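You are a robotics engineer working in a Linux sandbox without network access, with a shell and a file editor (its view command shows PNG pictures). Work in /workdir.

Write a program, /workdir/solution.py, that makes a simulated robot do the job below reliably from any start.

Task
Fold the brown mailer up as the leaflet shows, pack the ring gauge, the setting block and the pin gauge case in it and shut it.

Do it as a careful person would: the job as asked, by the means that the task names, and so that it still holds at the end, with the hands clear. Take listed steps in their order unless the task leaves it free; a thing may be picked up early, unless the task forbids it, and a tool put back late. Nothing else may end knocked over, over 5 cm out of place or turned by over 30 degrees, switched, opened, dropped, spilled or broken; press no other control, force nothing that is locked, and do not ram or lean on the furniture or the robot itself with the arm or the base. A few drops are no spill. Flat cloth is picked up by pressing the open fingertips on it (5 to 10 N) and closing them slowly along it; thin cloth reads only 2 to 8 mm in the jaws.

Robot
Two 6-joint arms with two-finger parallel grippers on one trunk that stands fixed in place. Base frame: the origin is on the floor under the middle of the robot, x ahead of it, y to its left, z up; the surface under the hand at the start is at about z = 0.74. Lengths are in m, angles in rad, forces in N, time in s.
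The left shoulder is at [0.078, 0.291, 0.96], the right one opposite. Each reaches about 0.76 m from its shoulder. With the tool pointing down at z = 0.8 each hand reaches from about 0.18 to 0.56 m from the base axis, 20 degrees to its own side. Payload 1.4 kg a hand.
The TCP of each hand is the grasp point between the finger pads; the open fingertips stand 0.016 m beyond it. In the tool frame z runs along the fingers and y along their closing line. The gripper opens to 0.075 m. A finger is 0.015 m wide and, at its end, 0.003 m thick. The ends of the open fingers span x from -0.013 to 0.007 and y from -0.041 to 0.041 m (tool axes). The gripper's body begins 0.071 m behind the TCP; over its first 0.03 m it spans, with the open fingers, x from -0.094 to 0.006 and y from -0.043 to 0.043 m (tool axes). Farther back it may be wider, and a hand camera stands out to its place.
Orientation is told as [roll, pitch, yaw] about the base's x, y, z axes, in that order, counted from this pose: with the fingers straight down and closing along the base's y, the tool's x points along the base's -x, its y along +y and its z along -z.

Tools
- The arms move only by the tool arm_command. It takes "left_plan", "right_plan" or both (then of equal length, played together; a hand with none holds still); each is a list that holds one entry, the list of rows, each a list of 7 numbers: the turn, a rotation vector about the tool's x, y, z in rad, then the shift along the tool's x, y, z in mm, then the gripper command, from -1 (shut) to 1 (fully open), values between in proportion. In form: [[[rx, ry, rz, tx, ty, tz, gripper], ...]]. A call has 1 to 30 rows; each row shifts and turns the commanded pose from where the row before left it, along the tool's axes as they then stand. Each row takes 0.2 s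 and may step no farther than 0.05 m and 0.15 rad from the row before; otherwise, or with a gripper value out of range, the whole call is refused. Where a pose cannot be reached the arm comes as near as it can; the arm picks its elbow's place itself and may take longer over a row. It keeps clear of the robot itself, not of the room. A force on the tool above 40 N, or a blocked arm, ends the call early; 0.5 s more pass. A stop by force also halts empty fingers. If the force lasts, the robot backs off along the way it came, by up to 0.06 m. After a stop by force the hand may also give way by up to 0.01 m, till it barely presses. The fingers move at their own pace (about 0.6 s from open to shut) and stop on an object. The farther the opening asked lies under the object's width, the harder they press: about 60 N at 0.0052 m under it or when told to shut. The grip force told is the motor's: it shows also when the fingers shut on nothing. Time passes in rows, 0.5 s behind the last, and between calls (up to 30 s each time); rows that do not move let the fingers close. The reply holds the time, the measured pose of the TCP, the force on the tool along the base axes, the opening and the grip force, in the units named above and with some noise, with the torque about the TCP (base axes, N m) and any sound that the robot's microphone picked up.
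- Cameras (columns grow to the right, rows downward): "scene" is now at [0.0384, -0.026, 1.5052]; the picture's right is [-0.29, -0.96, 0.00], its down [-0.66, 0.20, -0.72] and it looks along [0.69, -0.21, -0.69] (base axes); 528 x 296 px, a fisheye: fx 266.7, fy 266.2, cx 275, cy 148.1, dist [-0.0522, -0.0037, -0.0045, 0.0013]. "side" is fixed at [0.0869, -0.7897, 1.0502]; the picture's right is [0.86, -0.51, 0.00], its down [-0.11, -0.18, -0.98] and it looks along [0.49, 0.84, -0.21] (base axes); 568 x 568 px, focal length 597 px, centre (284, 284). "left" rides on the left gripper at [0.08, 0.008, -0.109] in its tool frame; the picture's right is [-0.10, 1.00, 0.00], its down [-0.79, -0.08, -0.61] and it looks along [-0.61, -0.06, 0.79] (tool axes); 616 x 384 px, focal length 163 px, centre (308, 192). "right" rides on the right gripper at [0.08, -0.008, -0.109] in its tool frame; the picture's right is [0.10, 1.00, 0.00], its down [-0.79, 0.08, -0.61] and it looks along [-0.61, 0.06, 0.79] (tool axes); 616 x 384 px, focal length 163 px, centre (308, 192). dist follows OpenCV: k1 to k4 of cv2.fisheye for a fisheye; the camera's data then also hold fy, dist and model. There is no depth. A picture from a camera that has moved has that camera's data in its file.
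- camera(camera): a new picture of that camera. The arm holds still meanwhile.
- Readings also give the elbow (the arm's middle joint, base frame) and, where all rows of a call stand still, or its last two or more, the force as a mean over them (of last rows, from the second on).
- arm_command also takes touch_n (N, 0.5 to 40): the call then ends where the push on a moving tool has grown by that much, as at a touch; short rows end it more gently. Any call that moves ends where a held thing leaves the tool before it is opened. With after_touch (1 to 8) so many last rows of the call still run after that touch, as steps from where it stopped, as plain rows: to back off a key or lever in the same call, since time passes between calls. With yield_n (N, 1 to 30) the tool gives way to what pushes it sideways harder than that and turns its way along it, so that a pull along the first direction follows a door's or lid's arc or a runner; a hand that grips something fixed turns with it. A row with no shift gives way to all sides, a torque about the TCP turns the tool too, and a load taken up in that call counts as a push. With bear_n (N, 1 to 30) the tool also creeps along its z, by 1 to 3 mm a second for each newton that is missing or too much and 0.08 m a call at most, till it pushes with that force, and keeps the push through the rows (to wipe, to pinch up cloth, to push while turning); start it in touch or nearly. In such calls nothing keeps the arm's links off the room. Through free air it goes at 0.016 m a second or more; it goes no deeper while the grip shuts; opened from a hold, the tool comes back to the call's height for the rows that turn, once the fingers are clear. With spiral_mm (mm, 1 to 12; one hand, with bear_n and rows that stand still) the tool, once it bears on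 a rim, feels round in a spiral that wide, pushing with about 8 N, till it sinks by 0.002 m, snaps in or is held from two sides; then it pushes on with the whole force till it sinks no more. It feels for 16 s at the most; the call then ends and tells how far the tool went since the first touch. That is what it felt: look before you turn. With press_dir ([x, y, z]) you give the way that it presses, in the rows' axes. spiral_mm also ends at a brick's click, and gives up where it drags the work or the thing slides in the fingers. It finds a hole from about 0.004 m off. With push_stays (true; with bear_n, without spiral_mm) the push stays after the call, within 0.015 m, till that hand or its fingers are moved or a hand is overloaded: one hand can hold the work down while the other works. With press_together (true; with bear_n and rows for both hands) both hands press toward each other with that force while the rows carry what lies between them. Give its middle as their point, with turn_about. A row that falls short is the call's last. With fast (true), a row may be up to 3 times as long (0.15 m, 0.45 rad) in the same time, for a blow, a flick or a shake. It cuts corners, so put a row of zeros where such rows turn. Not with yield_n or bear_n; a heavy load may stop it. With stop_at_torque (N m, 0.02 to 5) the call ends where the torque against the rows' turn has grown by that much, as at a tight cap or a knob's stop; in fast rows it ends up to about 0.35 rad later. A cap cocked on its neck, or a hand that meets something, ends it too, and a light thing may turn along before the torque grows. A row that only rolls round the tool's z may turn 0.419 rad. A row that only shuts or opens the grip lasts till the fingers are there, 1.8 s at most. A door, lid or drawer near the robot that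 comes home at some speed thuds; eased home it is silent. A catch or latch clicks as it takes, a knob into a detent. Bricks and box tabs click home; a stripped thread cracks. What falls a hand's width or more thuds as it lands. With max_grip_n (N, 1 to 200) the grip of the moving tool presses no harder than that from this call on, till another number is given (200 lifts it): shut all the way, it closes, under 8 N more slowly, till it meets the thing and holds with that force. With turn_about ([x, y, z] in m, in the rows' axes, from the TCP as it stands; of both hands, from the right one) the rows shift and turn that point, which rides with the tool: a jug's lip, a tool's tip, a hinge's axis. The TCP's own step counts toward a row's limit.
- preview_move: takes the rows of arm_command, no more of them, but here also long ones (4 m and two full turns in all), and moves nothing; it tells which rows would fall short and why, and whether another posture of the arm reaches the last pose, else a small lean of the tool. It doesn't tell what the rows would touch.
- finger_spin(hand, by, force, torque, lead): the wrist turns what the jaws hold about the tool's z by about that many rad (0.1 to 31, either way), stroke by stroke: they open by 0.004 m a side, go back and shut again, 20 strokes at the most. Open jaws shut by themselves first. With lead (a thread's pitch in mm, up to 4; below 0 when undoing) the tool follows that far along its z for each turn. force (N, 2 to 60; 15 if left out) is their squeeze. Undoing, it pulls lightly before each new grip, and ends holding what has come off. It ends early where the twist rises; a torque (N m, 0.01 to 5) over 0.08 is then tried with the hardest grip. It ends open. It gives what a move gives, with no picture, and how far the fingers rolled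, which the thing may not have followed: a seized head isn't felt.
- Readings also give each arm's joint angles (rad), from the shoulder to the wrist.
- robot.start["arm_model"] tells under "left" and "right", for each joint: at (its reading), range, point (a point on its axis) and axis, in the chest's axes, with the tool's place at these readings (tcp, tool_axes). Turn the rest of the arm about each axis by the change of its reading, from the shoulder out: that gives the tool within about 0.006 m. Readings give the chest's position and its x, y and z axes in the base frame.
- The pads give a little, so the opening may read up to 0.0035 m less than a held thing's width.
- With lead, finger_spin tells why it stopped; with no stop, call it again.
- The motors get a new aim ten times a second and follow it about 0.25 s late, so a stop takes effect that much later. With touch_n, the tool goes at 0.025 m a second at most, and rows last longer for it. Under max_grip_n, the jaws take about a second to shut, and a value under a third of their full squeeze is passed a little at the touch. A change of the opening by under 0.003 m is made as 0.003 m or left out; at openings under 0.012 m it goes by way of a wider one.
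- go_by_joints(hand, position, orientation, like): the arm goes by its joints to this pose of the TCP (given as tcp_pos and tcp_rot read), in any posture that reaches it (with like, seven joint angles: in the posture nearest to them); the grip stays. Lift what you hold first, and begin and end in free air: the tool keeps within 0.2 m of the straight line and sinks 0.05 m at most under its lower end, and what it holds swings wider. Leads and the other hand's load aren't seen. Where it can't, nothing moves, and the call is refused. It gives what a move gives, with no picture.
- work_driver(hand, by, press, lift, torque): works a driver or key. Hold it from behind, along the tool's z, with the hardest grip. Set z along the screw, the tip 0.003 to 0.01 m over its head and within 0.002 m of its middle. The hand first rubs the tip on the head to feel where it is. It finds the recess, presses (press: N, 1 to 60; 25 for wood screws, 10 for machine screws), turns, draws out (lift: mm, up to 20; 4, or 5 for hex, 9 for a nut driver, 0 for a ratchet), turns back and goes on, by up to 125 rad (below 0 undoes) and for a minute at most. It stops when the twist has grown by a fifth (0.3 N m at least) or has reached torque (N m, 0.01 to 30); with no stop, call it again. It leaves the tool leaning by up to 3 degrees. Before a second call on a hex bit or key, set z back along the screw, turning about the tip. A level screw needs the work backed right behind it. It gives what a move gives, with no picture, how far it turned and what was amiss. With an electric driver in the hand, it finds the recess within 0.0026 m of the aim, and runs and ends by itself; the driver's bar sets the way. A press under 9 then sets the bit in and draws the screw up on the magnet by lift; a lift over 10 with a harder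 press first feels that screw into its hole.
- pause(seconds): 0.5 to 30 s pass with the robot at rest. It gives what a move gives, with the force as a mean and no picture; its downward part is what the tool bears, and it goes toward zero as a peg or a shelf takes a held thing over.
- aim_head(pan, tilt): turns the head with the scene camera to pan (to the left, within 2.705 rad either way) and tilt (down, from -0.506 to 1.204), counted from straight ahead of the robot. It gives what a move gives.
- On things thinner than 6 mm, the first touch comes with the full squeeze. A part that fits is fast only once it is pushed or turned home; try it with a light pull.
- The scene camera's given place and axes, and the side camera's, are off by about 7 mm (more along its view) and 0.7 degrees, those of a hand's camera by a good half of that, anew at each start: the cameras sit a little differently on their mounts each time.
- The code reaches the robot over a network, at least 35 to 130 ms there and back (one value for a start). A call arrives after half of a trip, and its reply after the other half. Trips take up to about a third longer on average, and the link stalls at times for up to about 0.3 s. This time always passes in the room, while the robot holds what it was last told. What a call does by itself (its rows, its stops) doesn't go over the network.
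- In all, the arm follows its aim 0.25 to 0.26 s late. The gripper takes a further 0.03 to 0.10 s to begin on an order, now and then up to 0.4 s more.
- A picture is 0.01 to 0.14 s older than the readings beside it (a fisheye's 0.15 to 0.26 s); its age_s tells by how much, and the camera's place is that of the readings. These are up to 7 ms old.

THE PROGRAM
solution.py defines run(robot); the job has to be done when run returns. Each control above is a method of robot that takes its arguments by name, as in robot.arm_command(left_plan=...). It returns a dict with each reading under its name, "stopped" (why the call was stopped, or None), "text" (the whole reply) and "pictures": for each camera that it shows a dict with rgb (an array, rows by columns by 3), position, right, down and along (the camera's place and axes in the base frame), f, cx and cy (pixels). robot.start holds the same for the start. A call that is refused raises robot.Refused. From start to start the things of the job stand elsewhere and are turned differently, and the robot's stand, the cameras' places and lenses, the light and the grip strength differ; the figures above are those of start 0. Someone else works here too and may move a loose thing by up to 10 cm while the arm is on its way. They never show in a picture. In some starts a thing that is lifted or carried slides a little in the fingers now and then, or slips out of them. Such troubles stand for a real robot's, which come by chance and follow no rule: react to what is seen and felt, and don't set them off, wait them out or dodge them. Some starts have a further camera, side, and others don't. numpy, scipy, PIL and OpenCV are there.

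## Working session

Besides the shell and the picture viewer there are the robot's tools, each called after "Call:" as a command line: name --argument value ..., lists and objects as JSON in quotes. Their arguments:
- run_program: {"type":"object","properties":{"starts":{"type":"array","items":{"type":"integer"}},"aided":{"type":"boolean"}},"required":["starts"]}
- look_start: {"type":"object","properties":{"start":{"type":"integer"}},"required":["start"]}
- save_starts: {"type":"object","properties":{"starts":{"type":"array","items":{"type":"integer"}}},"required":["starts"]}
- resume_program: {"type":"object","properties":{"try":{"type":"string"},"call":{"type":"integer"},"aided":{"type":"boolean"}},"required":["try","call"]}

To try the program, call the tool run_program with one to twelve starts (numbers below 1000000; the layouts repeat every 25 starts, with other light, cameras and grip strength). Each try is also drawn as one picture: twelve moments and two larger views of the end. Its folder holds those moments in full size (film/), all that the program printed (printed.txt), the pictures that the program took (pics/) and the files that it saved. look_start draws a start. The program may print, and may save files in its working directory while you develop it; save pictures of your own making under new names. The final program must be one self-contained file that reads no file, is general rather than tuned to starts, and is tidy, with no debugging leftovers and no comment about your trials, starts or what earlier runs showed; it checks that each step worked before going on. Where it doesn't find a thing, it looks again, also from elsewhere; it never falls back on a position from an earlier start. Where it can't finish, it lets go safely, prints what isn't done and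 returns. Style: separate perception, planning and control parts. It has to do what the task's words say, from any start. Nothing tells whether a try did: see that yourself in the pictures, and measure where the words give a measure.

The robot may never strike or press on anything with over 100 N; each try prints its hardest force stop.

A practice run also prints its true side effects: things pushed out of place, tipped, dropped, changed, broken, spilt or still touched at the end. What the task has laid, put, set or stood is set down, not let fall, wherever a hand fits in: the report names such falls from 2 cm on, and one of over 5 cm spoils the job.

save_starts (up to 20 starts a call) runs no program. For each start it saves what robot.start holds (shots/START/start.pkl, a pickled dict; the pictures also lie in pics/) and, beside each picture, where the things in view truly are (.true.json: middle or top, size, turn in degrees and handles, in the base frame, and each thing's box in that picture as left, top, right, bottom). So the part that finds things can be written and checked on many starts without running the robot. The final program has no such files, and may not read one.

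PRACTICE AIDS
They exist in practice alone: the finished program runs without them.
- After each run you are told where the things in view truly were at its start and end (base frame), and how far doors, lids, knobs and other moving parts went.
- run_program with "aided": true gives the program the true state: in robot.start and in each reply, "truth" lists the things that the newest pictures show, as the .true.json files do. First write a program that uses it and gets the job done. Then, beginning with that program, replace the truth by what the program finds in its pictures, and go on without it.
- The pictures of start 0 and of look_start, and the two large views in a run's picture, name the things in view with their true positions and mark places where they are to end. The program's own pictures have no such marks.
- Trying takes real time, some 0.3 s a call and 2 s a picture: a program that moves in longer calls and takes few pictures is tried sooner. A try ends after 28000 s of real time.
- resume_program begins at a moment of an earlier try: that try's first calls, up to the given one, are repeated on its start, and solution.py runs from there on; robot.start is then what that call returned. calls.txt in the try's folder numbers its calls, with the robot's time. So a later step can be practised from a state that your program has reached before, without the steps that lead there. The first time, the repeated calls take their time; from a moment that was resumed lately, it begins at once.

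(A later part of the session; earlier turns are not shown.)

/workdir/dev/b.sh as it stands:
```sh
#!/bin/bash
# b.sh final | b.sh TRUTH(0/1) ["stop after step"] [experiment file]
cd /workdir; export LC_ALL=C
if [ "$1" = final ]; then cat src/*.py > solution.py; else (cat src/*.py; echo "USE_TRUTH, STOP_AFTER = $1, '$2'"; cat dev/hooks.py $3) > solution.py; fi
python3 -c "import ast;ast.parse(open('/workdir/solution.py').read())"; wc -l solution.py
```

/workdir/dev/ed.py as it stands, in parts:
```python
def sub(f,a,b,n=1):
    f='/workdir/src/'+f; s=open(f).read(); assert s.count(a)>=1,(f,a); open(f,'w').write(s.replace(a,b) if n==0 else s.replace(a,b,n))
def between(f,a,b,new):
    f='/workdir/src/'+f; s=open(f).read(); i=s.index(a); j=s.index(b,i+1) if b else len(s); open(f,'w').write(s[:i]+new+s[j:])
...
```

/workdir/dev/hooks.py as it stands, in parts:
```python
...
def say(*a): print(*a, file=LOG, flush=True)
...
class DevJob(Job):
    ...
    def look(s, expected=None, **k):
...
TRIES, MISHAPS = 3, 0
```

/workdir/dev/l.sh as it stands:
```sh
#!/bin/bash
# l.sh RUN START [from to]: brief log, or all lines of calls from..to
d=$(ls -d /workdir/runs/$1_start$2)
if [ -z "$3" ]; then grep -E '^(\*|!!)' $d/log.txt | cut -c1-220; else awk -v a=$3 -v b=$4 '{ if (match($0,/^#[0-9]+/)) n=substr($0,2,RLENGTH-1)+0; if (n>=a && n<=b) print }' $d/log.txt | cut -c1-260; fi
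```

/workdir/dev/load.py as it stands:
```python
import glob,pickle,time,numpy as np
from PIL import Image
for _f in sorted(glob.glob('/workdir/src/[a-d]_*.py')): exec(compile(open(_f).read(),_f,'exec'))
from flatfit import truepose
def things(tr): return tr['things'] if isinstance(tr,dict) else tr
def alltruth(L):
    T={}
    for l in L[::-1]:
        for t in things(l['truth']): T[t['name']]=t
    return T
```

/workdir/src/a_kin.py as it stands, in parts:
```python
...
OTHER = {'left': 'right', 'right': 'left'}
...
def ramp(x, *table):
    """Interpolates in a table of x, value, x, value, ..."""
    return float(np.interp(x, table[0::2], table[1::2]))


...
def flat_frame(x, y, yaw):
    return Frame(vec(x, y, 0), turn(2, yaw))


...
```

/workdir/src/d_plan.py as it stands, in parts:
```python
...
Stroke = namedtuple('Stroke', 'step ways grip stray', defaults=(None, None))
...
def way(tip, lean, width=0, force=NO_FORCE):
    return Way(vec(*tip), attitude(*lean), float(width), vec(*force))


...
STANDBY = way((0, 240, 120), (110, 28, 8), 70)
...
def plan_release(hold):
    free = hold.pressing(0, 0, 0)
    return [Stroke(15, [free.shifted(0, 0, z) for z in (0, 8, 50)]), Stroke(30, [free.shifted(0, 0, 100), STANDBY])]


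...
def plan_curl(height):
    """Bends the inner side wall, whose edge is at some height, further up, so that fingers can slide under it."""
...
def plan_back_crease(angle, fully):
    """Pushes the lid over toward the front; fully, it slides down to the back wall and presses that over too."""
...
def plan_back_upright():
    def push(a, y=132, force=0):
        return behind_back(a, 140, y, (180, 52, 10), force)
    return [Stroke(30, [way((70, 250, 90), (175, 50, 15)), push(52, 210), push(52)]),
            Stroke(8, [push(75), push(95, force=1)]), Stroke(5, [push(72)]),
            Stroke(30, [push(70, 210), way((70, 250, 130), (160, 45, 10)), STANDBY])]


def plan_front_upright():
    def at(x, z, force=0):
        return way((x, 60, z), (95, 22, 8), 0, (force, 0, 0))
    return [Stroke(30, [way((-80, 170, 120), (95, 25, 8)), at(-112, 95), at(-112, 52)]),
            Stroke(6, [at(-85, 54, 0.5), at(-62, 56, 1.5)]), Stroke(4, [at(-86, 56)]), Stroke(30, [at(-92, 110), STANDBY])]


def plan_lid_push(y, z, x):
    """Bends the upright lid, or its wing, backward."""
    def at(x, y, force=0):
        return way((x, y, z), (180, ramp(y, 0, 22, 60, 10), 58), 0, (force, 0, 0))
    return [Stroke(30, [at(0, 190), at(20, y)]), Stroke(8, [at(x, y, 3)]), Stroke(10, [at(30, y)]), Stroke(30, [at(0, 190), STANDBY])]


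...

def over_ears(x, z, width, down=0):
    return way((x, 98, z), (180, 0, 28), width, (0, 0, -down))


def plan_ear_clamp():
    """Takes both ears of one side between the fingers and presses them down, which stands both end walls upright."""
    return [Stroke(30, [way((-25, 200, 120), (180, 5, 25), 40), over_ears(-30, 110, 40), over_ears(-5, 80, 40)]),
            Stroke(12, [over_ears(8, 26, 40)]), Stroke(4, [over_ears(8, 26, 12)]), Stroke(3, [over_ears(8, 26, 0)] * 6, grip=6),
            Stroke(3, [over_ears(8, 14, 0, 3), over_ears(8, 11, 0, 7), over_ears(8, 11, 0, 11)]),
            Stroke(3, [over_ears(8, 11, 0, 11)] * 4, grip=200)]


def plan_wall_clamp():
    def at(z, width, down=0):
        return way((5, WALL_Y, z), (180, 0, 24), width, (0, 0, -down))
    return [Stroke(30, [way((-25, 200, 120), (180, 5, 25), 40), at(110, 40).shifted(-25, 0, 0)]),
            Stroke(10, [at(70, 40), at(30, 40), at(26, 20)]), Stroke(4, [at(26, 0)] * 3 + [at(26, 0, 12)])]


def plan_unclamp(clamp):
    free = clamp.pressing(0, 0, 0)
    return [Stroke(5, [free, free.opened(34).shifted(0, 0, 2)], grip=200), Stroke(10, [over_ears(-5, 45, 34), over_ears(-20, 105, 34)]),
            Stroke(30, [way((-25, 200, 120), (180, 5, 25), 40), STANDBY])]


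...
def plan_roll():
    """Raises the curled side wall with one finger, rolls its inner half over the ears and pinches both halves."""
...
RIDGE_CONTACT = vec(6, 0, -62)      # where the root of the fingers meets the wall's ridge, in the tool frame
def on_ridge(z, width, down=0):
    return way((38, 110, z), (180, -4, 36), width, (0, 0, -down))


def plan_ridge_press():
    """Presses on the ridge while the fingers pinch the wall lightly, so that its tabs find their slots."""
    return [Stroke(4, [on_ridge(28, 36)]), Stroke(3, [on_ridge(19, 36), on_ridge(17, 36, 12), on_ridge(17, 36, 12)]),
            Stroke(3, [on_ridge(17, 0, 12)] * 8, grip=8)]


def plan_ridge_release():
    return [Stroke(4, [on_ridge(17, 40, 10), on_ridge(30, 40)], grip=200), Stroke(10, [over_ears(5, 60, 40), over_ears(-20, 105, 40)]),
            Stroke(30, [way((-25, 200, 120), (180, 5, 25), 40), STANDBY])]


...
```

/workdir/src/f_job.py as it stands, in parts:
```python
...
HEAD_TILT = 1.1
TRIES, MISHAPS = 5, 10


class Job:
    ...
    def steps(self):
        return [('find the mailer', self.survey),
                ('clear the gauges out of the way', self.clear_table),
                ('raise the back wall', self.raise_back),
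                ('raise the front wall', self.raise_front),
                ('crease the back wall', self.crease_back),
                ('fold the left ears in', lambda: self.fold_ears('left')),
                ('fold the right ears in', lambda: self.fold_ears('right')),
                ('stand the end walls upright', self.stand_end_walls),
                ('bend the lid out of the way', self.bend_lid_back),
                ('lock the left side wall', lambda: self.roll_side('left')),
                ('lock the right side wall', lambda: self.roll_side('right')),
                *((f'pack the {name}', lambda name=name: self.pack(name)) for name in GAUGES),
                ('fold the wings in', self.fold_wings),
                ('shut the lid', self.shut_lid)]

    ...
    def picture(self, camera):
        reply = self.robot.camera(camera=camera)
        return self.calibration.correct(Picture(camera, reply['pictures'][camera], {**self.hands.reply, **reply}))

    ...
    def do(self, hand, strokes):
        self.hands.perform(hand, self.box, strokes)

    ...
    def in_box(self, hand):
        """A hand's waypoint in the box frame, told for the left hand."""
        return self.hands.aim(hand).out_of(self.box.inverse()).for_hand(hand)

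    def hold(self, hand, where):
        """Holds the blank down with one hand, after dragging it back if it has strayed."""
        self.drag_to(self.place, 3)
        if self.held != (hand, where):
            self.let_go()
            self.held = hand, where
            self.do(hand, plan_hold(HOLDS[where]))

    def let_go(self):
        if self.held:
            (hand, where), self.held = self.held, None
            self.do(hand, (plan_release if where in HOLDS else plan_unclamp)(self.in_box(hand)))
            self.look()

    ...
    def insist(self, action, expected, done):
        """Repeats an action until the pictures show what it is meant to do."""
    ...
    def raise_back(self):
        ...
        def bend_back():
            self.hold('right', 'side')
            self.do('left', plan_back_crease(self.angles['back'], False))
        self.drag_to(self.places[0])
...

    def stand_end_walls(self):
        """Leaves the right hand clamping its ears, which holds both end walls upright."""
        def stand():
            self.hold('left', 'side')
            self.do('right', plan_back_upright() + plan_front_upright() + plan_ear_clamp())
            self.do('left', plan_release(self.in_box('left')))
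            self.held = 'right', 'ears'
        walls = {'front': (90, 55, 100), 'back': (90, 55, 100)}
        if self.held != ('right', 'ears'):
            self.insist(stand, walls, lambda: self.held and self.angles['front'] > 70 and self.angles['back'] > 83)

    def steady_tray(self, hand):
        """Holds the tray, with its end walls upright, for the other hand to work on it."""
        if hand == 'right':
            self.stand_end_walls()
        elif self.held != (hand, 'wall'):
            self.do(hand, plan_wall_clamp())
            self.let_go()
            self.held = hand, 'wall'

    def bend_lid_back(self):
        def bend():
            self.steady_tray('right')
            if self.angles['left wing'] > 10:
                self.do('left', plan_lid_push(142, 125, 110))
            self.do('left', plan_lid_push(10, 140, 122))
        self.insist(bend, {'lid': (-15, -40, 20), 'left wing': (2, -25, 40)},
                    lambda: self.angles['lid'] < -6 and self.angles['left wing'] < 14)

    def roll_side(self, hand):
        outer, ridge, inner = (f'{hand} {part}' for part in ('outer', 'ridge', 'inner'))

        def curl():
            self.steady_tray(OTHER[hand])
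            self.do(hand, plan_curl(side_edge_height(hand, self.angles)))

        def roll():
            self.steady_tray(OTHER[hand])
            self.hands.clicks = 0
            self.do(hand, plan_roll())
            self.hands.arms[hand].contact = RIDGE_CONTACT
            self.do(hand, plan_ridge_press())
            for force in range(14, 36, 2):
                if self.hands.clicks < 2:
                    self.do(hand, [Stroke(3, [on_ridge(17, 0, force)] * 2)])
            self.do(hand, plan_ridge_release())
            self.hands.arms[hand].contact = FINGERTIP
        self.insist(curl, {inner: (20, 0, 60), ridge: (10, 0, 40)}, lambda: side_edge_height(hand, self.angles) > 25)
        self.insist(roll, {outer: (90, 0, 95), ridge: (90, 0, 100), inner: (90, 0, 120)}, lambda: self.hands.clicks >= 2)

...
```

```bash
cd /workdir; PYTHONPATH=dev python3 - <<'EOF'
from ed import *
between(P, "def plan_front_upright():", "def plan_lid_push(", "")
between(P, "def over_ears(", "def plan_wall_clamp(", '''def over_ears(x, z, width, down=0):
    return way((x, 98, z), (180, 0, ramp(x, -6, 24, 8, 28)), width, (0, 0, -down))


def plan_ear_clamp(x):
    """Takes the ears that lie at x between the fingers and draws them down, which stands their end walls upright."""
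    return [Stroke(30, [way((-25, 200, 120), (180, 5, 25), 40), over_ears(-30, 110, 40), over_ears(x - 13, 80, 40)]),
            Stroke(12, [over_ears(x, 30, 40)]), Stroke(4, [over_ears(x, 30, 12)]), Stroke(3, [over_ears(x, 30, 0)] * 6, grip=6),
            Stroke(3, [over_ears(x, 14, 0, 3), over_ears(x, 11, 0, 7), over_ears(x, 11, 0, 11)]),
            Stroke(3, [over_ears(x, 11, 0, 11)] * 4, grip=200)]


''')
between(J, "    def stand_end_walls(self):", "    def steady_tray(", '''    def stand_end_walls(self):
        """The left hand stands the front wall upright by its ear; the right hand then clamps both of its ears."""
        def stand():
            self.let_go()
            self.do('left', plan_ear_clamp(-6))
            self.do('right', plan_back_upright() + plan_ear_clamp(8))
            self.do('left', plan_unclamp(self.in_box('left')))
            self.held = 'right', 'ears'
        walls = {'front': (90, 55, 100), 'back': (90, 55, 100)}
        if self.held != ('right', 'ears'):
            self.insist(stand, walls, lambda: self.held and self.angles['front'] > 83 and self.angles['back'] > 83)

''')
sub(J, """            self.hold('right', 'side')
            self.do('left', plan_back_crease(self.angles['back'], False))""", """            self.place = flat_frame(max(self.place.p[0], 300), self.place.p[1], 0)
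            self.hold('right', 'side')
            self.do('left', plan_back_crease(self.angles['back'], False))""")
EOF
cat dev/ed.py; grep -n "def ramp" -A4 src/a_kin.py
cat > dev/x1.py <<'EOF'
def experiment(job):
    global FINE
    job.stand_end_walls(); job.bend_lid_back(); hand='left'
    job.do(hand, plan_curl(0)); job.look({'left inner': (20,0,60), 'left ridge': (10,0,40)})
    FINE=True; H=job.hands; H.clicks=0
    job.do(hand, plan_roll())
    H.arms[hand].contact = RIDGE_CONTACT
    job.do(hand, plan_ridge_press())
    def go(width, force, n=2, grip=None):
        if H.clicks < 2: job.do(hand, [Stroke(3, [on_ridge(17, width, force)] * n, grip=grip)])
    go(0,16); go(0,20)
    for f in (16,22,28):
        say('* open'); go(30, f, 3); go(30, 8); go(30, 2); go(30, f); 
        say('* pinch'); go(0, f, 7, 15)
    job.picture('left'); job.picture('right')
    job.do(hand, plan_ridge_release())
EOF
dev/b.sh 0 "" dev/x1.py
```

```text
def sub(f,a,b,n=1):
    f='/workdir/src/'+f; s=open(f).read(); assert s.count(a)>=1,(f,a); open(f,'w').write(s.replace(a,b) if n==0 else s.replace(a,b,n))
def between(f,a,b,new):
    f='/workdir/src/'+f; s=open(f).read(); i=s.index(a); j=s.index(b,i+1) if b else len(s); open(f,'w').write(s[:i]+new+s[j:])
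P,P2,C,J='d_plan.py','d_plan2.py','e_control.py','f_job.py'
60:def ramp(x, *table):
61-    """Interpolates in a table of x, value, x, value, ..."""
62-    return float(np.interp(x, table[0::2], table[1::2]))
63-
64-
1930 solution.py
```

Call:
resume_program --try "095_start0" --call 239 --aided true

```text
start 0: the program ran to its end; ended at 662 s after 84 calls; force stops 0; side effects: none; picture: runs/098_start0/film.png
truly, at the start (base frame, m): brown mailer middle [0.406, -0.03, 0.741], turned -68.0 degrees; ring gauge middle [0.526, 0.323, 0.748], turned -11.0 degrees; brown mailer inside top [0.409, -0.029, 0.743], turned -68.0 degrees; setting block middle [0.338, 0.319, 0.748], turned -43.0 degrees; pin gauge case middle [0.623, -0.304, 0.748], turned 59.0 degrees; brown mailer front wall middle [0.315, -0.067, 0.741], turned to 0.0 degrees (shut 90.0, open 0.0); brown mailer right front ear middle [0.364, -0.185, 0.741], turned to -0.0 degrees (shut 90.0, open 0.0); brown mailer left inner wall middle [0.323, 0.172, 0.741], turned to 0.0 degrees (shut 90.0, open 0.0); brown mailer left wall top middle [0.338, 0.136, 0.741], turned to 0.0 degrees (shut 90.0, open 0.0); brown mailer right outer wall middle [0.459, -0.16, 0.741], turned to -0.0 degrees (shut 90.0, open 0.0); brown mailer left front ear middle [0.268, 0.051, 0.741], turned to -0.0 degrees (shut 90.0, open 0.0); brown mailer left outer wall middle [0.353, 0.099, 0.741], turned to 0.0 degrees (shut 90.0, open 0.0); brown mailer right wall top middle [0.474, -0.197, 0.741], turned to 0.0 degrees (shut 90.0, open 0.0); brown mailer back wall middle [0.496, 0.007, 0.741], turned to -0.0 degrees (shut 90.0, open 0.0); brown mailer left back ear middle [0.447, 0.124, 0.741],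 turned to 0.0 degrees (shut 90.0, open 0.0); brown mailer right inner wall middle [0.488, -0.233, 0.741], turned to 0.0 degrees (shut 90.0, open 0.0)
truly, at the end (base frame, m): brown mailer middle [0.38, 0.016, 0.741], turned -84.0 degrees; ring gauge middle [0.565, 0.332, 0.748], turned -9.0 degrees; brown mailer inside top [0.384, 0.017, 0.743], turned -84.0 degrees; setting block middle [0.357, 0.392, 0.748], turned 18.0 degrees; pin gauge case middle [0.623, -0.304, 0.748], turned 59.0 degrees; brown mailer left inner wall middle [0.356, 0.234, 0.742], turned to 0.5 degrees (shut 90.0, open 0.0); brown mailer right inner wall middle [0.404, -0.202, 0.742], turned to 0.4 degrees (shut 90.0, open 0.0); brown mailer left wall top middle [0.36, 0.195, 0.742], turned to -0.5 degrees (shut 90.0, open 0.0); brown mailer left lid wing middle [0.457, 0.143, 0.872], turned to 19.3 degrees (shut 90.0, open 0.0); brown mailer right wall top middle [0.4, -0.163, 0.742], turned to -0.4 degrees (shut 90.0, open 0.0); brown mailer left outer wall middle [0.364, 0.155, 0.742], turned to 0.1 degrees (shut 90.0, open 0.0); brown mailer left front ear middle [0.328, 0.11, 0.781], turned to 91.0 degrees (shut 90.0, open 0.0); brown mailer left back ear middle [0.414, 0.122, 0.783], turned to 87.1 degrees (shut 90.0, open 0.0); brown mailer right lid wing middle [0.48, -0.09, 0.872], turned to 26.3 degrees (shut 90.0, open 0.0); brown mailer right outer wall middle [0.396, -0.123, 0.742], turned to 0.0 degrees (shut 90.0, open 0.0); brown mailer right front ear middle [0.351, -0.089, 0.781], turned to 88.2 degrees (shut 90.0, open 0.0)
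truly, parts that move: brown mailer front wall turns from 90 (shut) to 0 (open) degrees: 0 at the start, 0 to 92.2 on the way, 79.5 at the end; brown mailer right front ear turns from 90 (shut) to 0 (open) degrees: -0 at the start, -0 to 92 on the way, 88.2 at the end; brown mailer left inner wall turns from 90 (shut) to 0 (open) degrees: 0 at the start, 0 to 0.8 on the way, 0.5 at the end; brown mailer left wall top turns from 90 (shut) to 0 (open) degrees: 0 at the start, -0.7 to 0 on the way, -0.5 at the end; brown mailer right outer wall turns from 90 (shut) to 0 (open) degrees: -0 at the start, -0 to 0.1 on the way, 0 at the end; brown mailer left front ear turns from 90 (shut) to 0 (open) degrees: -0 at the start, -0 to 93.2 on the way, 91 at the end; brown mailer left outer wall turns from 90 (shut) to 0 (open) degrees: 0 at the start, 0 to 0.7 on the way, 0.1 at the end; brown mailer right wall top turns from 90 (shut) to 0 (open) degrees: 0 at the start, -0.6 to 0 on the way, -0.4 at the end
Could not experiment: 3 tries did not do it, front at 90, back at 72
```

```bash
cd /workdir; dev/l.sh 098 0 239 285
```

```text
#240 | l10 (-10 187 57) e(3 -2 1) F(1 1 -2) w64
#241 | l7 (0 240 120) e(2 1 -1) F(-3 0 -2) w70
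* look #242 2s box (377 -2 3) err(3 0 0) Lfe=102/91
#243 | l18 (-19 98 80) e(-1 3 -4) F(-2 1 1) w40   >> B=59
#244 | l5 (-6 98 30) e(0 2 -3) F(-1 1 1) w40
#245 | l4 (-6 98 30) e(0 2 -4) F(-1 0 0) w12
#246 | l7 (-6 98 30) e(-1 2 -5) F(-1 0 2) w3   >> Lfe=93 box=(376 -2 3)
#247 | l10 (-6 98 11) e(-5 6 -7) F(-3 1 15) w3   >> F=88 B=64 Lfe=91 Lbe=90 Rt=0 box=(371 -2 5)
#248 | l4 (-6 98 11) e(-5 5 -7) F(-2 0 14) w2   >> Lbe=91
#249 | r20 (151 -132 109) e(-1 3 -3) F(7 -1 -1) w0   >> Lfe=92
#250 | r14 (53 -132 141) e(1 -1 -8) F(4 -1 -1) w0   >> Lfe=91 Lbe=89 Lo=1 Lid=2 Rw=51 box=(366 -4 2)
#251 | r12 (108 -132 133) e(-1 -2 -4) F(-4 0 1) w0   >> Lbe=90 Lid=-1 Rw=25 box=(369 -4 4)
#252 | r17 (0 -240 120) e(-2 0 -1) F(3 -1 0) w70   >> Rw=24
#253 | r18 (-5 -98 80) e(-1 0 -1) F(-3 -2 0) w39
#254 | r5 (8 -98 30) e(-3 -2 -4) F(0 0 2) w39
#255 | r4 (8 -98 30) e(-1 -3 -4) F(0 0 0) w12
#256 | r7 (8 -98 30) e(-1 -3 -5) F(0 1 3) w3   >> Rfe=91
#257 | r10 (8 -98 11) e(-4 -4 -6) F(1 1 11) w3   >> Rfe=90 Rbe=89
#258 | r4 (8 -98 11) e(-4 -3 -6) F(-1 1 12) w1   >> Rbe=90
#259 | l8 (-6 98 13) e(-4 3 -7) F(-1 0 -1) w34   >> F=80 Lo=0
#260 | l11 (-20 98 105) e(1 -1 1) F(1 1 -2) w34   >> B=65
#261 | l16 (0 240 120) e(1 -1 -2) F(-2 0 0) w71
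* look #264 5s box (369 -4 4) err(3 0 -1) F=77/80 B=63/65 Lfe=102/91? Rw=0/24
#265 | r8 (15 -97 13) e(-1 -7 -5) F(0 0 0) w34   >> B=63 Rbe=89 box=(371 1 3)
#266 | r11 (-20 -98 105) e(-2 1 0) F(2 1 -1) w34
#267 | r16 (0 -240 120) e(-1 0 -1) F(-5 1 -1) w70
* look #268 2s box (371 1 3) err(0 0 0) Lfe=102/91 Rw=0/24
#269 | l18 (-19 98 80) e(0 0 -4) F(-1 -1 2) w40
#270 | l5 (-6 98 30) e(-1 2 -3) F(0 0 0) w40
#271 | l4 (-6 98 30) e(-1 2 -4) F(1 0 1) w12
#272 | l7 (-6 98 30) e(-1 2 -5) F(0 0 2) w3   >> box=(371 -1 4)
#273 | l10 (-6 98 11) e(-1 4 -6) F(-1 0 11) w3   >> F=92 B=64 box=(369 0 4)
#274 | l4 (-6 98 11) e(-1 3 -6) F(2 -1 12) w2
#275 | r20 (151 -132 109) e(-2 1 -2) F(3 0 -1) w0   >> Lid=0
#276 | r14 (53 -132 141) e(-2 0 -4) F(5 -1 -1) w0   >> B=70 Rw=45 box=(368 0 4)
#277 | r12 (108 -132 133) e(-2 0 -3) F(-5 1 0) w0   >> B=57 Rw=21
#278 | r17 (0 -240 120) e(-2 0 -1) F(4 -2 0) w70   >> B=58
#279 | r18 (-5 -98 80) e(-2 -1 -2) F(-3 -2 0) w39
#280 | r5 (8 -98 30) e(-4 -3 -3) F(-1 -1 2) w39
#281 | r4 (8 -98 30) e(-4 -3 -3) F(0 1 1) w12
#282 | r7 (8 -98 30) e(-3 -4 -4) F(-1 1 2) w3
#283 | r10 (8 -98 11) e(-8 -4 -6) F(-2 -1 12) w3
#284 | r4 (8 -98 11) e(-8 -4 -6) F(-2 0 14) w2
#285 | l8 (-6 98 13) e(-2 5 -7) F(1 -1 -2) w34
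```

```bash
cd /workdir; PYTHONPATH=dev python3 - <<'EOF'
from ed import *
sub(P, """def plan_ear_clamp(x):""", """def plan_ear_clamp(x, grip):""")
sub(P, "Stroke(3, [over_ears(x, 11, 0, 11)] * 4, grip=200)]", "Stroke(3, [over_ears(x, 11, 0, 11)] * 4, grip=grip)]")
sub(J, """            self.let_go()
            self.do('left', plan_ear_clamp(-6))
            self.do('right', plan_back_upright() + plan_ear_clamp(8))
""", """            self.hold('left', 'side')
            self.do('right', plan_back_upright())
            self.let_go()
            self.do('left', plan_ear_clamp(-6, 6))
            self.do('right', plan_ear_clamp(8, 200))
""")
EOF
dev/b.sh 0 "" dev/x1.py
```

```text
1932 solution.py
```

Call:
resume_program --try "095_start0" --call 239 --aided true

```text
start 0: the program ran to its end; ended at 679 s after 94 calls; force stops 0; side effects: none; picture: runs/099_start0/film.png
truly, at the start (base frame, m): brown mailer middle [0.406, -0.03, 0.741], turned -68.0 degrees; ring gauge middle [0.526, 0.323, 0.748], turned -11.0 degrees; brown mailer inside top [0.409, -0.029, 0.743], turned -68.0 degrees; setting block middle [0.338, 0.319, 0.748], turned -43.0 degrees; pin gauge case middle [0.623, -0.304, 0.748], turned 59.0 degrees; brown mailer front wall middle [0.315, -0.067, 0.741], turned to 0.0 degrees (shut 90.0, open 0.0); brown mailer right front ear middle [0.364, -0.185, 0.741], turned to -0.0 degrees (shut 90.0, open 0.0); brown mailer left inner wall middle [0.323, 0.172, 0.741], turned to 0.0 degrees (shut 90.0, open 0.0); brown mailer left wall top middle [0.338, 0.136, 0.741], turned to 0.0 degrees (shut 90.0, open 0.0); brown mailer right outer wall middle [0.459, -0.16, 0.741], turned to -0.0 degrees (shut 90.0, open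 0.0); brown mailer left front ear middle [0.268, 0.051, 0.741], turned to -0.0 degrees (shut 90.0, open 0.0); brown mailer left outer wall middle [0.353, 0.099, 0.741], turned to 0.0 degrees (shut 90.0, open 0.0); brown mailer right wall top middle [0.474, -0.197, 0.741], turned to 0.0 degrees (shut 90.0, open 0.0); brown mailer back wall middle [0.496, 0.007, 0.741], turned to -0.0 degrees (shut 90.0, open 0.0); brown mailer left back ear middle [0.447, 0.124, 0.741], turned to 0.0 degrees (shut 90.0, open 0.0); brown mailer right inner wall middle [0.488, -0.233, 0.741], turned to 0.0 degrees (shut 90.0, open 0.0)
truly, at the end (base frame, m): brown mailer middle [0.38, 0.009, 0.741], turned -83.0 degrees; ring gauge middle [0.565, 0.332, 0.748], turned -9.0 degrees; brown mailer inside top [0.384, 0.009, 0.743], turned -83.0 degrees; setting block middle [0.357, 0.392, 0.748], turned 18.0 degrees; pin gauge case middle [0.623, -0.304, 0.748], turned 59.0 degrees; brown mailer left inner wall middle [0.354, 0.226, 0.742], turned to 0.5 degrees (shut 90.0, open 0.0); brown mailer right inner wall middle [0.406, -0.209, 0.742], turned to 0.4 degrees (shut 90.0, open 0.0); brown mailer left wall top middle [0.359, 0.187, 0.742], turned to -0.5 degrees (shut 90.0, open 0.0); brown mailer right wall top middle [0.401, -0.17, 0.742], turned to -0.4 degrees (shut 90.0, open 0.0); brown mailer left lid wing middle [0.455, 0.136, 0.872], turned to 19.3 degrees (shut 90.0, open 0.0); brown mailer left outer wall middle [0.364, 0.148, 0.742], turned to 0.0 degrees (shut 90.0, open 0.0); brown mailer left back ear middle [0.412, 0.116, 0.783], turned to 84.7 degrees (shut 90.0, open 0.0); brown mailer right lid wing middle [0.491, -0.098, 0.87], turned to 1.3 degrees (shut 90.0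, open 0.0); brown mailer left front ear middle [0.328, 0.103, 0.781], turned to 91.1 degrees (shut 90.0, open 0.0); brown mailer right outer wall middle [0.397, -0.13, 0.742], turned to 0.1 degrees (shut 90.0, open 0.0); brown mailer right front ear middle [0.352, -0.103, 0.781], turned to 73.5 degrees (shut 90.0, open 0.0)
truly, parts that move: brown mailer front wall turns from 90 (shut) to 0 (open) degrees: 0 at the start, 0 to 92.2 on the way, 79.7 at the end; brown mailer right front ear turns from 90 (shut) to 0 (open) degrees: -0 at the start, -0 to 92 on the way, 73.5 at the end; brown mailer left inner wall turns from 90 (shut) to 0 (open) degrees: 0 at the start, 0 to 0.8 on the way, 0.5 at the end; brown mailer left wall top turns from 90 (shut) to 0 (open) degrees: 0 at the start, -0.7 to 0 on the way, -0.5 at the end; brown mailer right outer wall turns from 90 (shut) to 0 (open) degrees: -0 at the start, -0 to 0.1 on the way, 0.1 at the end; brown mailer left front ear turns from 90 (shut) to 0 (open) degrees: -0 at the start, -0 to 92.8 on the way, 91.1 at the end; brown mailer left outer wall turns from 90 (shut) to 0 (open) degrees: 0 at the start, 0 to 0.3 on the way, 0 at the end; brown mailer right wall top turns from 90 (shut) to 0 (open) degrees: 0 at the start, -0.6 to 0 on the way, -0.4 at the end
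Could not experiment: 3 tries did not do it, front at 91, back at 73
```

```bash
cd /workdir; dev/l.sh 099 0 243 340
```

```text
#243 | r17 (0 -240 120) e(-2 0 -1) F(6 -2 -1) w70   >> Rt=0
#244 | l10 (-10 187 57) e(2 -3 2) F(3 0 -2) w64
#245 | l7 (0 240 120) e(2 1 0) F(1 0 -1) w70
* look #246 1s box (376 -2 3) err(2 -2 0) Lfe=102/91
#247 | l18 (-19 98 80) e(0 1 -3) F(0 -1 3) w40   >> B=84
#248 | l5 (-6 98 30) e(-1 3 -3) F(1 -1 -1) w40
#249 | l4 (-6 98 30) e(-2 3 -5) F(-1 0 1) w12
#250 | l7 (-6 98 30) e(-2 4 -5) F(-1 0 2) w3   >> Lfe=92 box=(377 -4 3)
#251 | l10 (-6 98 11) e(-1 4 -4) F(-2 1 12) w3   >> F=87 B=73 Lfe=91 Rw=1 box=(374 -4 5)
#252 | l4 (-6 98 11) e(-1 4 -4) F(-1 0 12) w3
#253 | r18 (-5 -98 80) e(-1 1 0) F(-2 -1 1) w40   >> F=88
#254 | r5 (8 -98 30) e(-2 -2 -3) F(1 1 2) w40   >> B=72
#255 | r4 (8 -98 30) e(-3 -3 -5) F(0 1 1) w12
#256 | r7 (8 -98 30) e(-3 -3 -5) F(0 1 2) w3   >> Rfe=90 Rbe=90
#257 | r10 (8 -98 11) e(-6 -2 -6) F(0 1 13) w3   >> F=90 Lbe=90 Rbe=89
#258 | r4 (8 -98 11) e(-6 -2 -6) F(0 0 13) w2   >> Rbe=90
#259 | l8 (-6 98 13) e(-1 4 -7) F(1 -1 -1) w34   >> Lbe=88
#260 | l11 (-20 98 105) e(0 0 1) F(1 0 -2) w34   >> B=73
#261 | l16 (0 240 120) e(1 0 -3) F(-2 -1 -1) w71
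* look #264 4s box (374 -4 5) err(3 0 0) F=84/90 B=71/73 Lfe=102/91?
#265 | r8 (7 -98 13) e(-1 -4 -4) F(1 0 -1) w34   >> F=80 B=72
#266 | r11 (-20 -98 105) e(-1 1 -1) F(1 0 -1) w34   >> Lid=0
#267 | r16 (0 -240 120) e(-1 0 -1) F(-3 2 0) w70
* look #268 1s box (374 -4 5) err(1 0 -1) Lfe=102/91?
#269 | l8 (-10 187 12) e(-4 0 -3) F(1 0 0) w65
#270 | l7 (-10 187 7) e(-7 3 -3) F(-5 1 22) w65   >> Lt=0
#271 | r20 (151 -132 109) e(-3 2 -2) F(6 -2 0) w0   >> Lt=-1
#272 | r14 (53 -132 141) e(0 1 -4) F(5 0 -1) w0   >> Lid=5 Rw=8 box=(372 -5 4)
#273 | r12 (108 -132 133) e(-1 2 -1) F(-6 0 0) w0   >> Lid=1 Rw=2
#274 | r17 (0 -240 120) e(-1 0 -2) F(2 -1 0) w70
#275 | l10 (-10 187 57) e(3 -2 1) F(0 1 -1) w65   >> box=(373 -5 4)
#276 | l7 (0 240 120) e(2 0 1) F(0 0 -1) w71
* look #277 2s box (373 -5 4) err(-4 -2 -2) Lfe=102/91
#278 | l18 (-19 98 80) e(-1 0 -3) F(0 0 1) w40   >> B=84
#279 | l5 (-6 98 30) e(-2 2 -3) F(-1 0 1) w40
#280 | l4 (-6 98 30) e(-2 2 -4) F(-1 1 1) w12
#281 | l7 (-6 98 30) e(-2 2 -4) F(0 0 2) w3   >> B=83 Lfe=92 Li=0 Rw=1 box=(373 -7 4)
#282 | l10 (-6 98 11) e(-2 4 -5) F(-1 -1 13) w3   >> F=92 B=76 Lbe=87 box=(370 -7 4)
#283 | l4 (-6 98 11) e(-2 4 -5) F(-1 0 12) w3
#284 | r18 (-5 -98 80) e(-1 1 0) F(-2 -2 0) w39
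#285 | r5 (8 -98 30) e(-2 -3 -3) F(1 1 2) w39
#286 | r4 (8 -98 30) e(-3 -4 -5) F(0 0 0) w12
#287 | r7 (8 -98 30) e(-2 -4 -5) F(0 1 1) w3   >> Rfe=89
#288 | r10 (8 -98 11) e(-6 -4 -6) F(-1 2 12) w3   >> Rfe=88 Rbe=88
#289 | r4 (8 -98 11) e(-6 -4 -6) F(0 -1 14) w2   >> Rbe=87
#290 | l8 (-6 98 13) e(-2 5 -7) F(0 1 0) w34
#291 | l11 (-20 98 105) e(2 -1 1) F(3 0 -2) w34
#292 | l16 (0 240 120) e(1 0 -2) F(-4 -2 0) w70
* look #295 3s box (370 -7 4) err(2 -1 0) F=90/92 B=75/76 Lfe=102/92?
#296 | r8 (2 -97 13) e(-3 -5 -5) F(0 0 0) w34   >> F=82 Rfe=78 box=(371 -4 5)
#297 | r11 (-20 -98 105) e(-1 3 1) F(0 -1 -2) w34   >> F=80 Lid=0
#298 | r16 (0 -240 120) e(-1 0 -1) F(-2 0 0) w71
* look #299 1s box (371 -4 5) err(1 0 -1) F=90/80 Lfe=102/92? Rfe=92/78
#300 | l8 (-10 187 12) e(-1 0 -2) F(0 0 2) w64   >> Lfe=91
#301 | l7 (-10 187 7) e(-7 3 -3) F(-4 3 22) w64   >> Lt=0 Li=1
#302 | r20 (151 -132 109) e(-3 3 -4) F(2 0 0) w0   >> Lt=-1
#303 | r14 (53 -132 141) e(-1 1 -3) F(5 1 -2) w0   >> Lid=5 Rw=8 box=(369 -5 4)
#304 | r12 (108 -132 133) e(-2 1 -2) F(-4 0 0) w0   >> Lid=1 Rw=2
#305 | r17 (0 -240 120) e(-2 -1 -1) F(5 0 0) w70
#306 | l10 (-10 187 57) e(2 -1 2) F(0 1 -2) w64   >> Lt=0 Li=0
#307 | l7 (0 240 120) e(2 1 1) F(2 0 -1) w70
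* look #308 1s box (369 -5 4) err(-2 -3 -1) F=90/80? Lfe=102/91 Rfe=92/78
#309 | l18 (-19 98 80) e(1 1 -3) F(-1 0 1) w39   >> B=84
#310 | l5 (-6 98 30) e(0 2 -3) F(-1 -1 2) w39
#311 | l4 (-6 98 30) e(-2 3 -4) F(0 -2 0) w12
#312 | l7 (-6 98 30) e(-2 3 -4) F(0 -1 2) w3   >> Lfe=93 box=(370 -7 5)
#313 | l10 (-6 98 11) e(0 3 -4) F(-1 -1 14) w3   >> F=92 B=75 Rw=1 box=(369 -8 6)
#314 | l4 (-6 98 11) e(0 3 -4) F(-1 0 13) w3
#315 | r18 (-5 -98 80) e(-2 1 -2) F(-3 -2 1) w40
#316 | r5 (8 -98 30) e(-4 -3 -4) F(-2 -2 2) w40
#317 | r4 (8 -98 30) e(-4 -5 -4) F(-1 0 1) w12   >> Rfe=84
#318 | r7 (8 -98 30) e(-4 -5 -4) F(-1 -1 2) w3   >> Rfe=88 box=(369 -7 6)
#319 | r10 (8 -98 11) e(-5 -4 -6) F(1 1 12) w3
#320 | r4 (8 -98 11) e(-5 -4 -6) F(0 0 13) w2
#321 | l8 (-6 98 13) e(-2 6 -7) F(0 0 -1) w34   >> Lbe=85
#322 | l11 (-20 98 105) e(1 -1 1) F(1 1 -2) w34   >> B=74
#323 | l16 (0 240 120) e(2 0 -1) F(0 -1 0) w70
* look #326 3s box (369 -7 6) err(1 -1 -1) F=91/92 B=73/74 Lfe=102/93?
* PRINT Could not experiment: 3 tries did not do it, front at 91, back at 73
#328 | l2 (9 240 119) e(1 0 -1) F(-1 0 0) w75
#329 | l5 (4 262 158) e(1 0 1) F(1 0 -2) w75
#330 | r9 (-4 -101 5) e(5 -9 3) F(-1 -3 5) w74   >> F=80 Rfe=74 box=(372 3 6)
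#331 | r11 (-25 -100 120) e(1 -2 2) F(1 0 -2) w75   >> Lid=0 box=(372 4 6)
#332 | l2 (0 240 120) e(-1 1 -3) F(0 0 2) w70
#333 | r12 (0 -240 120) e(0 1 -1) F(-3 1 -2) w72   >> Lfe=91
* end 333 F=80 B=74 Lfe=91 Lbe=85 Lo=0 Lt=-0 Li=0 Rfe=74 Ro=0 Rt=-0 Ri=0 Lw=19 Rbe=87 Lid=0 T=-0 Rw=1
```

```bash
cd /workdir; ls runs/099_start0/film runs/099_start0/pics | head -60; cat runs/099_start0/calls.txt | sed -n 1,3p; cat dev/clr.py
```

```text
runs/099_start0/film:
00_469s.png
01_488s.png
02_514s.png
03_534s.png
04_559s.png
05_591s.png
06_595s.png
07_605s.png
08_630s.png
09_666s.png
10_666s.png
11_679s.png

runs/099_start0/pics:
282_right.json
282_right.png
289_scene.json
289_scene.png
306_scene.json
306_scene.png
307_left.json
307_left.png
308_right.json
308_right.png
312_scene.json
312_scene.png
321_scene.json
321_scene.png
338_scene.json
338_scene.png
339_left.json
339_left.png
340_right.json
340_right.png
344_scene.json
344_scene.png
353_scene.json
353_scene.png
370_scene.json
370_scene.png
371_left.json
371_left.png
372_right.json
372_right.png
373_scene.json
373_scene.png
1 1.4 s aim_head
2 4.1 s arm_command
3 4.2 s camera
from load import *
import geo
def ints(v): return '('+' '.join('%.0f'%(x+0.0) for x in np.round(v)+0.0)+')'
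def clear(h,w,box,ang):
    w=w.for_hand(h).out_of(box); q,m=w.joints(h); t,P,A=geo.hand(h,np.radians(q),w.width); Q=np.vstack([P[t[:,2]<-12],A])
    d=geo.panel_dist(Q,ang,box.p,box.R); d={k:v for k,v in d.items() if ang.get(k) is not None or k in('Lid','T','Lw','Rw','Rbe','Lbe','Rfe','Lfe')}
    k=min(d,key=lambda k:d[k][0]) if d else None
    b=(np.hypot(np.maximum(Q[:,0]-160,0),np.maximum(np.abs(Q[:,2]-130)-25,0))+1e3*(Q[:,2]>200)).min()
    return 'ik%.0f beam%.0f %s%.0f'%(m,b,k,d[k][0] if k else 99)
```

View /workdir/runs/099_start0/film.png

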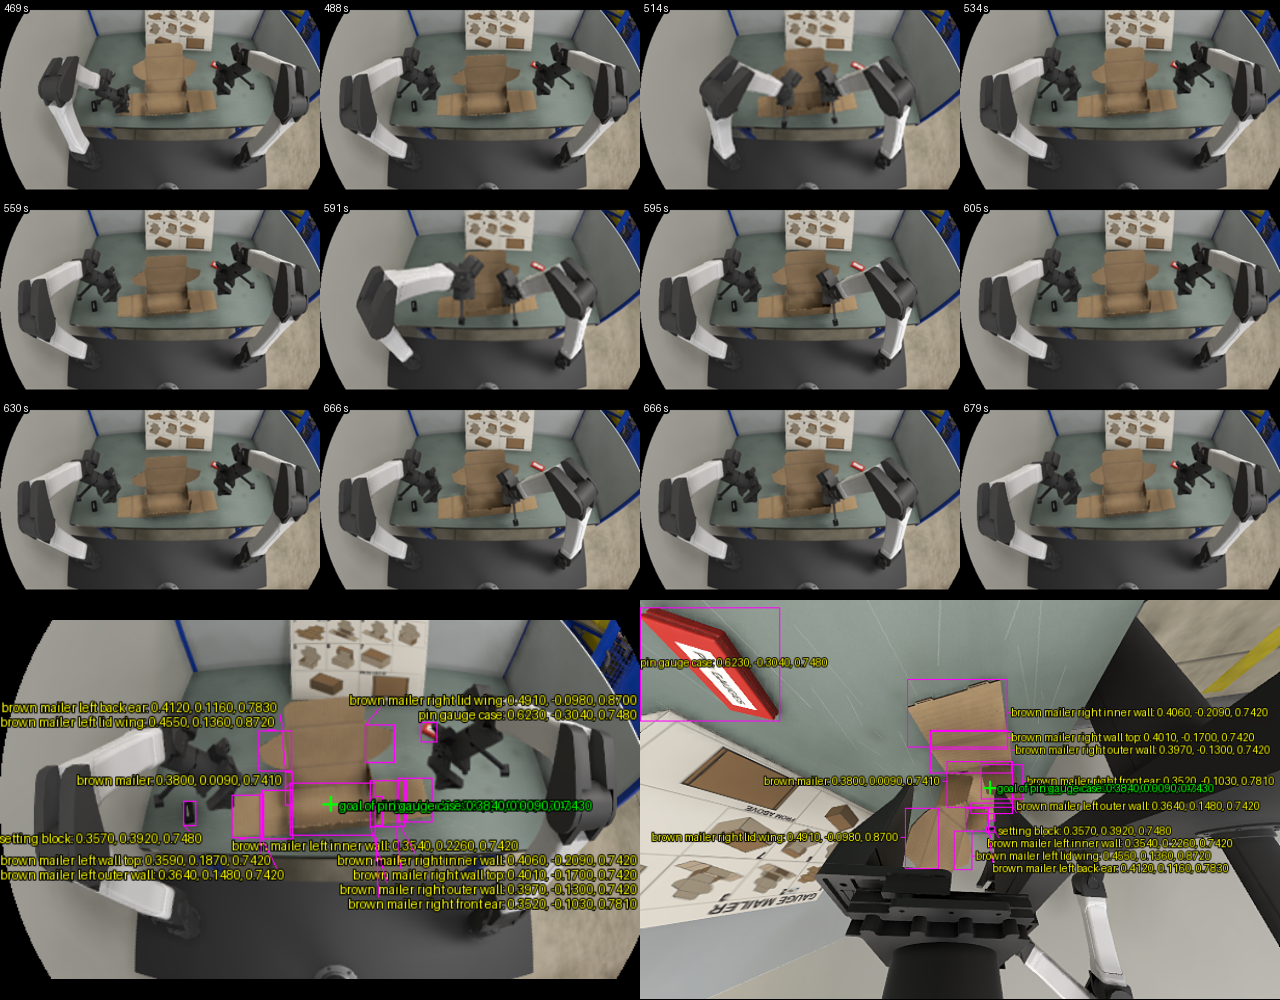

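```bash
cd /workdir; PYTHONPATH=dev python3 - <<'EOF'
from ed import *
sub(P, "def plan_lid_push(", '''def plan_front_upright():
    def at(x, z, force=0):
        return way((x, 60, z), (95, 22, 8), 0, (force, 0, 0))
    return [Stroke(30, [way((-80, 170, 120), (95, 25, 8)), at(-112, 95), at(-112, 52)]),
            Stroke(6, [at(-85, 54, 0.5), at(-62, 56, 1.5)]), Stroke(4, [at(-86, 56)]), Stroke(30, [at(-92, 110), STANDBY])]


def plan_lid_push(''')
between(P, "def over_ears(", "def plan_wall_clamp(", '''def over_ears(x, z, width, down=0):
    return way((x, 98, z), (180, 0, 28), width, (0, 0, -down))


def plan_ear_clamp(x):
    """Takes the ears that lie at x between the fingers and draws them down, which stands their end walls upright."""
    return [Stroke(30, [way((-25, 200, 120), (180, 5, 25), 40), over_ears(-30, 110, 40), over_ears(x - 13, 80, 40)]),
            Stroke(12, [over_ears(x, 27, 40)]), Stroke(4, [over_ears(x, 27, 12)]), Stroke(3, [over_ears(x, 27, 0)] * 6, grip=6),
            Stroke(3, [over_ears(x, 14, 0, 3), over_ears(x, 11, 0, 7), over_ears(x, 11, 0, 11)]),
            Stroke(3, [over_ears(x, 11, 0, 11)] * 4, grip=200)]


''')
between(J, "    def stand_end_walls(self):", "    def bend_lid_back(", '''    def clamp_back_wall(self):
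        """Leaves the right hand holding the back wall upright by its ear."""
        def clamp():
            self.hold('left', 'side')
            self.do('right', plan_back_upright() + plan_front_upright() + plan_ear_clamp(9))
            self.do('left', plan_release(self.in_box('left')))
            self.held = 'right', 'ears'
        if self.held != ('right', 'ears'):
            self.insist(clamp, UPRIGHT, lambda: self.held and self.angles['back'] > 83)

    def clamp_end_walls(self):
        """Leaves the left hand holding both end walls upright: ears that ride up would block the side walls."""
        def clamp():
            self.clamp_back_wall()
            self.do('right', [Stroke(3, [self.in_box('right')] * 3, grip=6)])
            self.do('left', plan_ear_clamp(0))
            self.do('right', plan_unclamp(self.in_box('right')))
            self.held = 'left', 'ears'
        if self.held != ('left', 'ears'):
            self.insist(clamp, UPRIGHT, lambda: self.held and min(self.angles[wall] for wall in UPRIGHT) > 83)

    def clamp_side_wall(self):
        """Leaves the right hand holding the tray by its finished side wall."""
        if self.held != ('right', 'wall'):
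            self.do('right', plan_wall_clamp())
            self.let_go()
            self.held = 'right', 'wall'

''')
sub(J, "            self.steady_tray('right')\n", "            self.clamp_back_wall()\n")
sub(J, "    def roll_side(self, hand):", "    def roll_side(self, hand, steady):")
sub(J, "self.steady_tray(OTHER[hand])", "steady()", 0)
between(J, "                ('stand the end walls upright'", "                *((f'pack", """                ('stand the back wall upright', self.clamp_back_wall),
                ('bend the lid out of the way', self.bend_lid_back),
                ('stand the front wall upright', self.clamp_end_walls),
                ('lock the right side wall', lambda: self.roll_side('right', self.clamp_end_walls)),
                ('lock the left side wall', lambda: self.roll_side('left', self.clamp_side_wall)),
""")
sub(J, "TRIES, MISHAPS = 5, 10\n", "TRIES, MISHAPS = 5, 10\nUPRIGHT = {'front': (90, 55, 100), 'back': (90, 55, 100)}\n")
EOF
cat > dev/x1.py <<'EOF'
def experiment(job):
    global FINE
    job.clamp_back_wall(); job.bend_lid_back(); job.clamp_end_walls(); hand='right'
    job.do(hand, plan_curl(0)); job.look({hand+' inner': (20,0,60), hand+' ridge': (10,0,40)})
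    FINE=True; H=job.hands; H.clicks=0
    job.do(hand, plan_roll())
    H.arms[hand].contact = RIDGE_CONTACT
    job.do(hand, plan_ridge_press())
    def go(width, force, n=2, grip=None):
        if H.clicks < 2: job.do(hand, [Stroke(3, [on_ridge(17, width, force)] * n, grip=grip)])
    go(0,16); go(0,20)
    for f in (16,22,28):
        say('* open'); go(30, f, 3); go(30, 8); go(30, 2); go(30, f); 
        say('* pinch'); go(0, f, 7, 15)
    job.picture('left'); job.picture('right')
    job.do(hand, plan_ridge_release())
EOF
dev/b.sh 0 "" dev/x1.py
```

```text
1946 solution.py
```

Call:
resume_program --try "095_start0" --call 239 --aided true

```text
start 0: the program ran to its end; ended at 740 s after 126 calls; force stops 0; side effects: none; picture: runs/100_start0/film.png
truly, at the start (base frame, m): brown mailer middle [0.406, -0.03, 0.741], turned -68.0 degrees; ring gauge middle [0.526, 0.323, 0.748], turned -11.0 degrees; brown mailer inside top [0.409, -0.029, 0.743], turned -68.0 degrees; setting block middle [0.338, 0.319, 0.748], turned -43.0 degrees; pin gauge case middle [0.623, -0.304, 0.748], turned 59.0 degrees; brown mailer front wall middle [0.315, -0.067, 0.741], turned to 0.0 degrees (shut 90.0, open 0.0); brown mailer right front ear middle [0.364, -0.185, 0.741], turned to -0.0 degrees (shut 90.0, open 0.0); brown mailer left inner wall middle [0.323, 0.172, 0.741], turned to 0.0 degrees (shut 90.0, open 0.0); brown mailer left wall top middle [0.338, 0.136, 0.741], turned to 0.0 degrees (shut 90.0, open 0.0); brown mailer right outer wall middle [0.459, -0.16, 0.741], turned to -0.0 degrees (shut 90.0, open 0.0); brown mailer left front ear middle [0.268, 0.051, 0.741], turned to -0.0 degrees (shut 90.0, open 0.0); brown mailer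 left outer wall middle [0.353, 0.099, 0.741], turned to 0.0 degrees (shut 90.0, open 0.0); brown mailer right wall top middle [0.474, -0.197, 0.741], turned to 0.0 degrees (shut 90.0, open 0.0); brown mailer back wall middle [0.496, 0.007, 0.741], turned to -0.0 degrees (shut 90.0, open 0.0); brown mailer left back ear middle [0.447, 0.124, 0.741], turned to 0.0 degrees (shut 90.0, open 0.0); brown mailer right inner wall middle [0.488, -0.233, 0.741], turned to 0.0 degrees (shut 90.0, open 0.0)
truly, at the end (base frame, m): brown mailer middle [0.39, -0.015, 0.741], turned -88.0 degrees; ring gauge middle [0.565, 0.332, 0.748], turned -9.0 degrees; brown mailer inside top [0.394, -0.014, 0.743], turned -88.0 degrees; setting block middle [0.357, 0.392, 0.748], turned 18.0 degrees; pin gauge case middle [0.623, -0.304, 0.748], turned 59.0 degrees; brown mailer right inner wall middle [0.399, -0.234, 0.742], turned to 0.2 degrees (shut 90.0, open 0.0); brown mailer right wall top middle [0.397, -0.194, 0.742], turned to -0.2 degrees (shut 90.0, open 0.0); brown mailer left inner wall middle [0.381, 0.204, 0.742], turned to 0.6 degrees (shut 90.0, open 0.0); brown mailer right lid wing middle [0.494, -0.13, 0.868], turned to 1.3 degrees (shut 90.0, open 0.0); brown mailer right outer wall middle [0.396, -0.154, 0.742], turned to 0.0 degrees (shut 90.0, open 0.0); brown mailer left wall top middle [0.383, 0.165, 0.742], turned to -0.6 degrees (shut 90.0, open 0.0); brown mailer right front ear middle [0.354, -0.116, 0.781], turned to 89.5 degrees (shut 90.0, open 0.0); brown mailer right back ear middle [0.436, -0.113, 0.782], turned to 89.5 degrees (shut 90.0, open 0.0); brown mailer left lid wing middle [0.484, 0.109, 0.869], turned to 2.9 degrees (shut 90.0, open 0.0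); brown mailer left outer wall middle [0.384, 0.125, 0.742], turned to 0.1 degrees (shut 90.0, open 0.0); brown mailer left front ear middle [0.345, 0.088, 0.781], turned to 81.3 degrees (shut 90.0, open 0.0)
truly, parts that move: brown mailer front wall turns from 90 (shut) to 0 (open) degrees: 0 at the start, 0 to 92.2 on the way, 79.6 at the end; brown mailer right front ear turns from 90 (shut) to 0 (open) degrees: -0 at the start, -0 to 92 on the way, 89.5 at the end; brown mailer left inner wall turns from 90 (shut) to 0 (open) degrees: 0 at the start, 0 to 0.9 on the way, 0.6 at the end; brown mailer left wall top turns from 90 (shut) to 0 (open) degrees: 0 at the start, -0.7 to 0 on the way, -0.6 at the end; brown mailer right outer wall turns from 90 (shut) to 0 (open) degrees: -0 at the start, -0 to 0.2 on the way, 0 at the end; brown mailer left front ear turns from 90 (shut) to 0 (open) degrees: -0 at the start, -0 to 93.9 on the way, 81.3 at the end; brown mailer left outer wall turns from 90 (shut) to 0 (open) degrees: 0 at the start, 0 to 0.9 on the way, 0.1 at the end; brown mailer right wall top turns from 90 (shut) to 0 (open) degrees: 0 at the start, -0.6 to 0 on the way, -0.2 at the end
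Could not experiment: 3 tries did not do it, front at 81, back at 96
```

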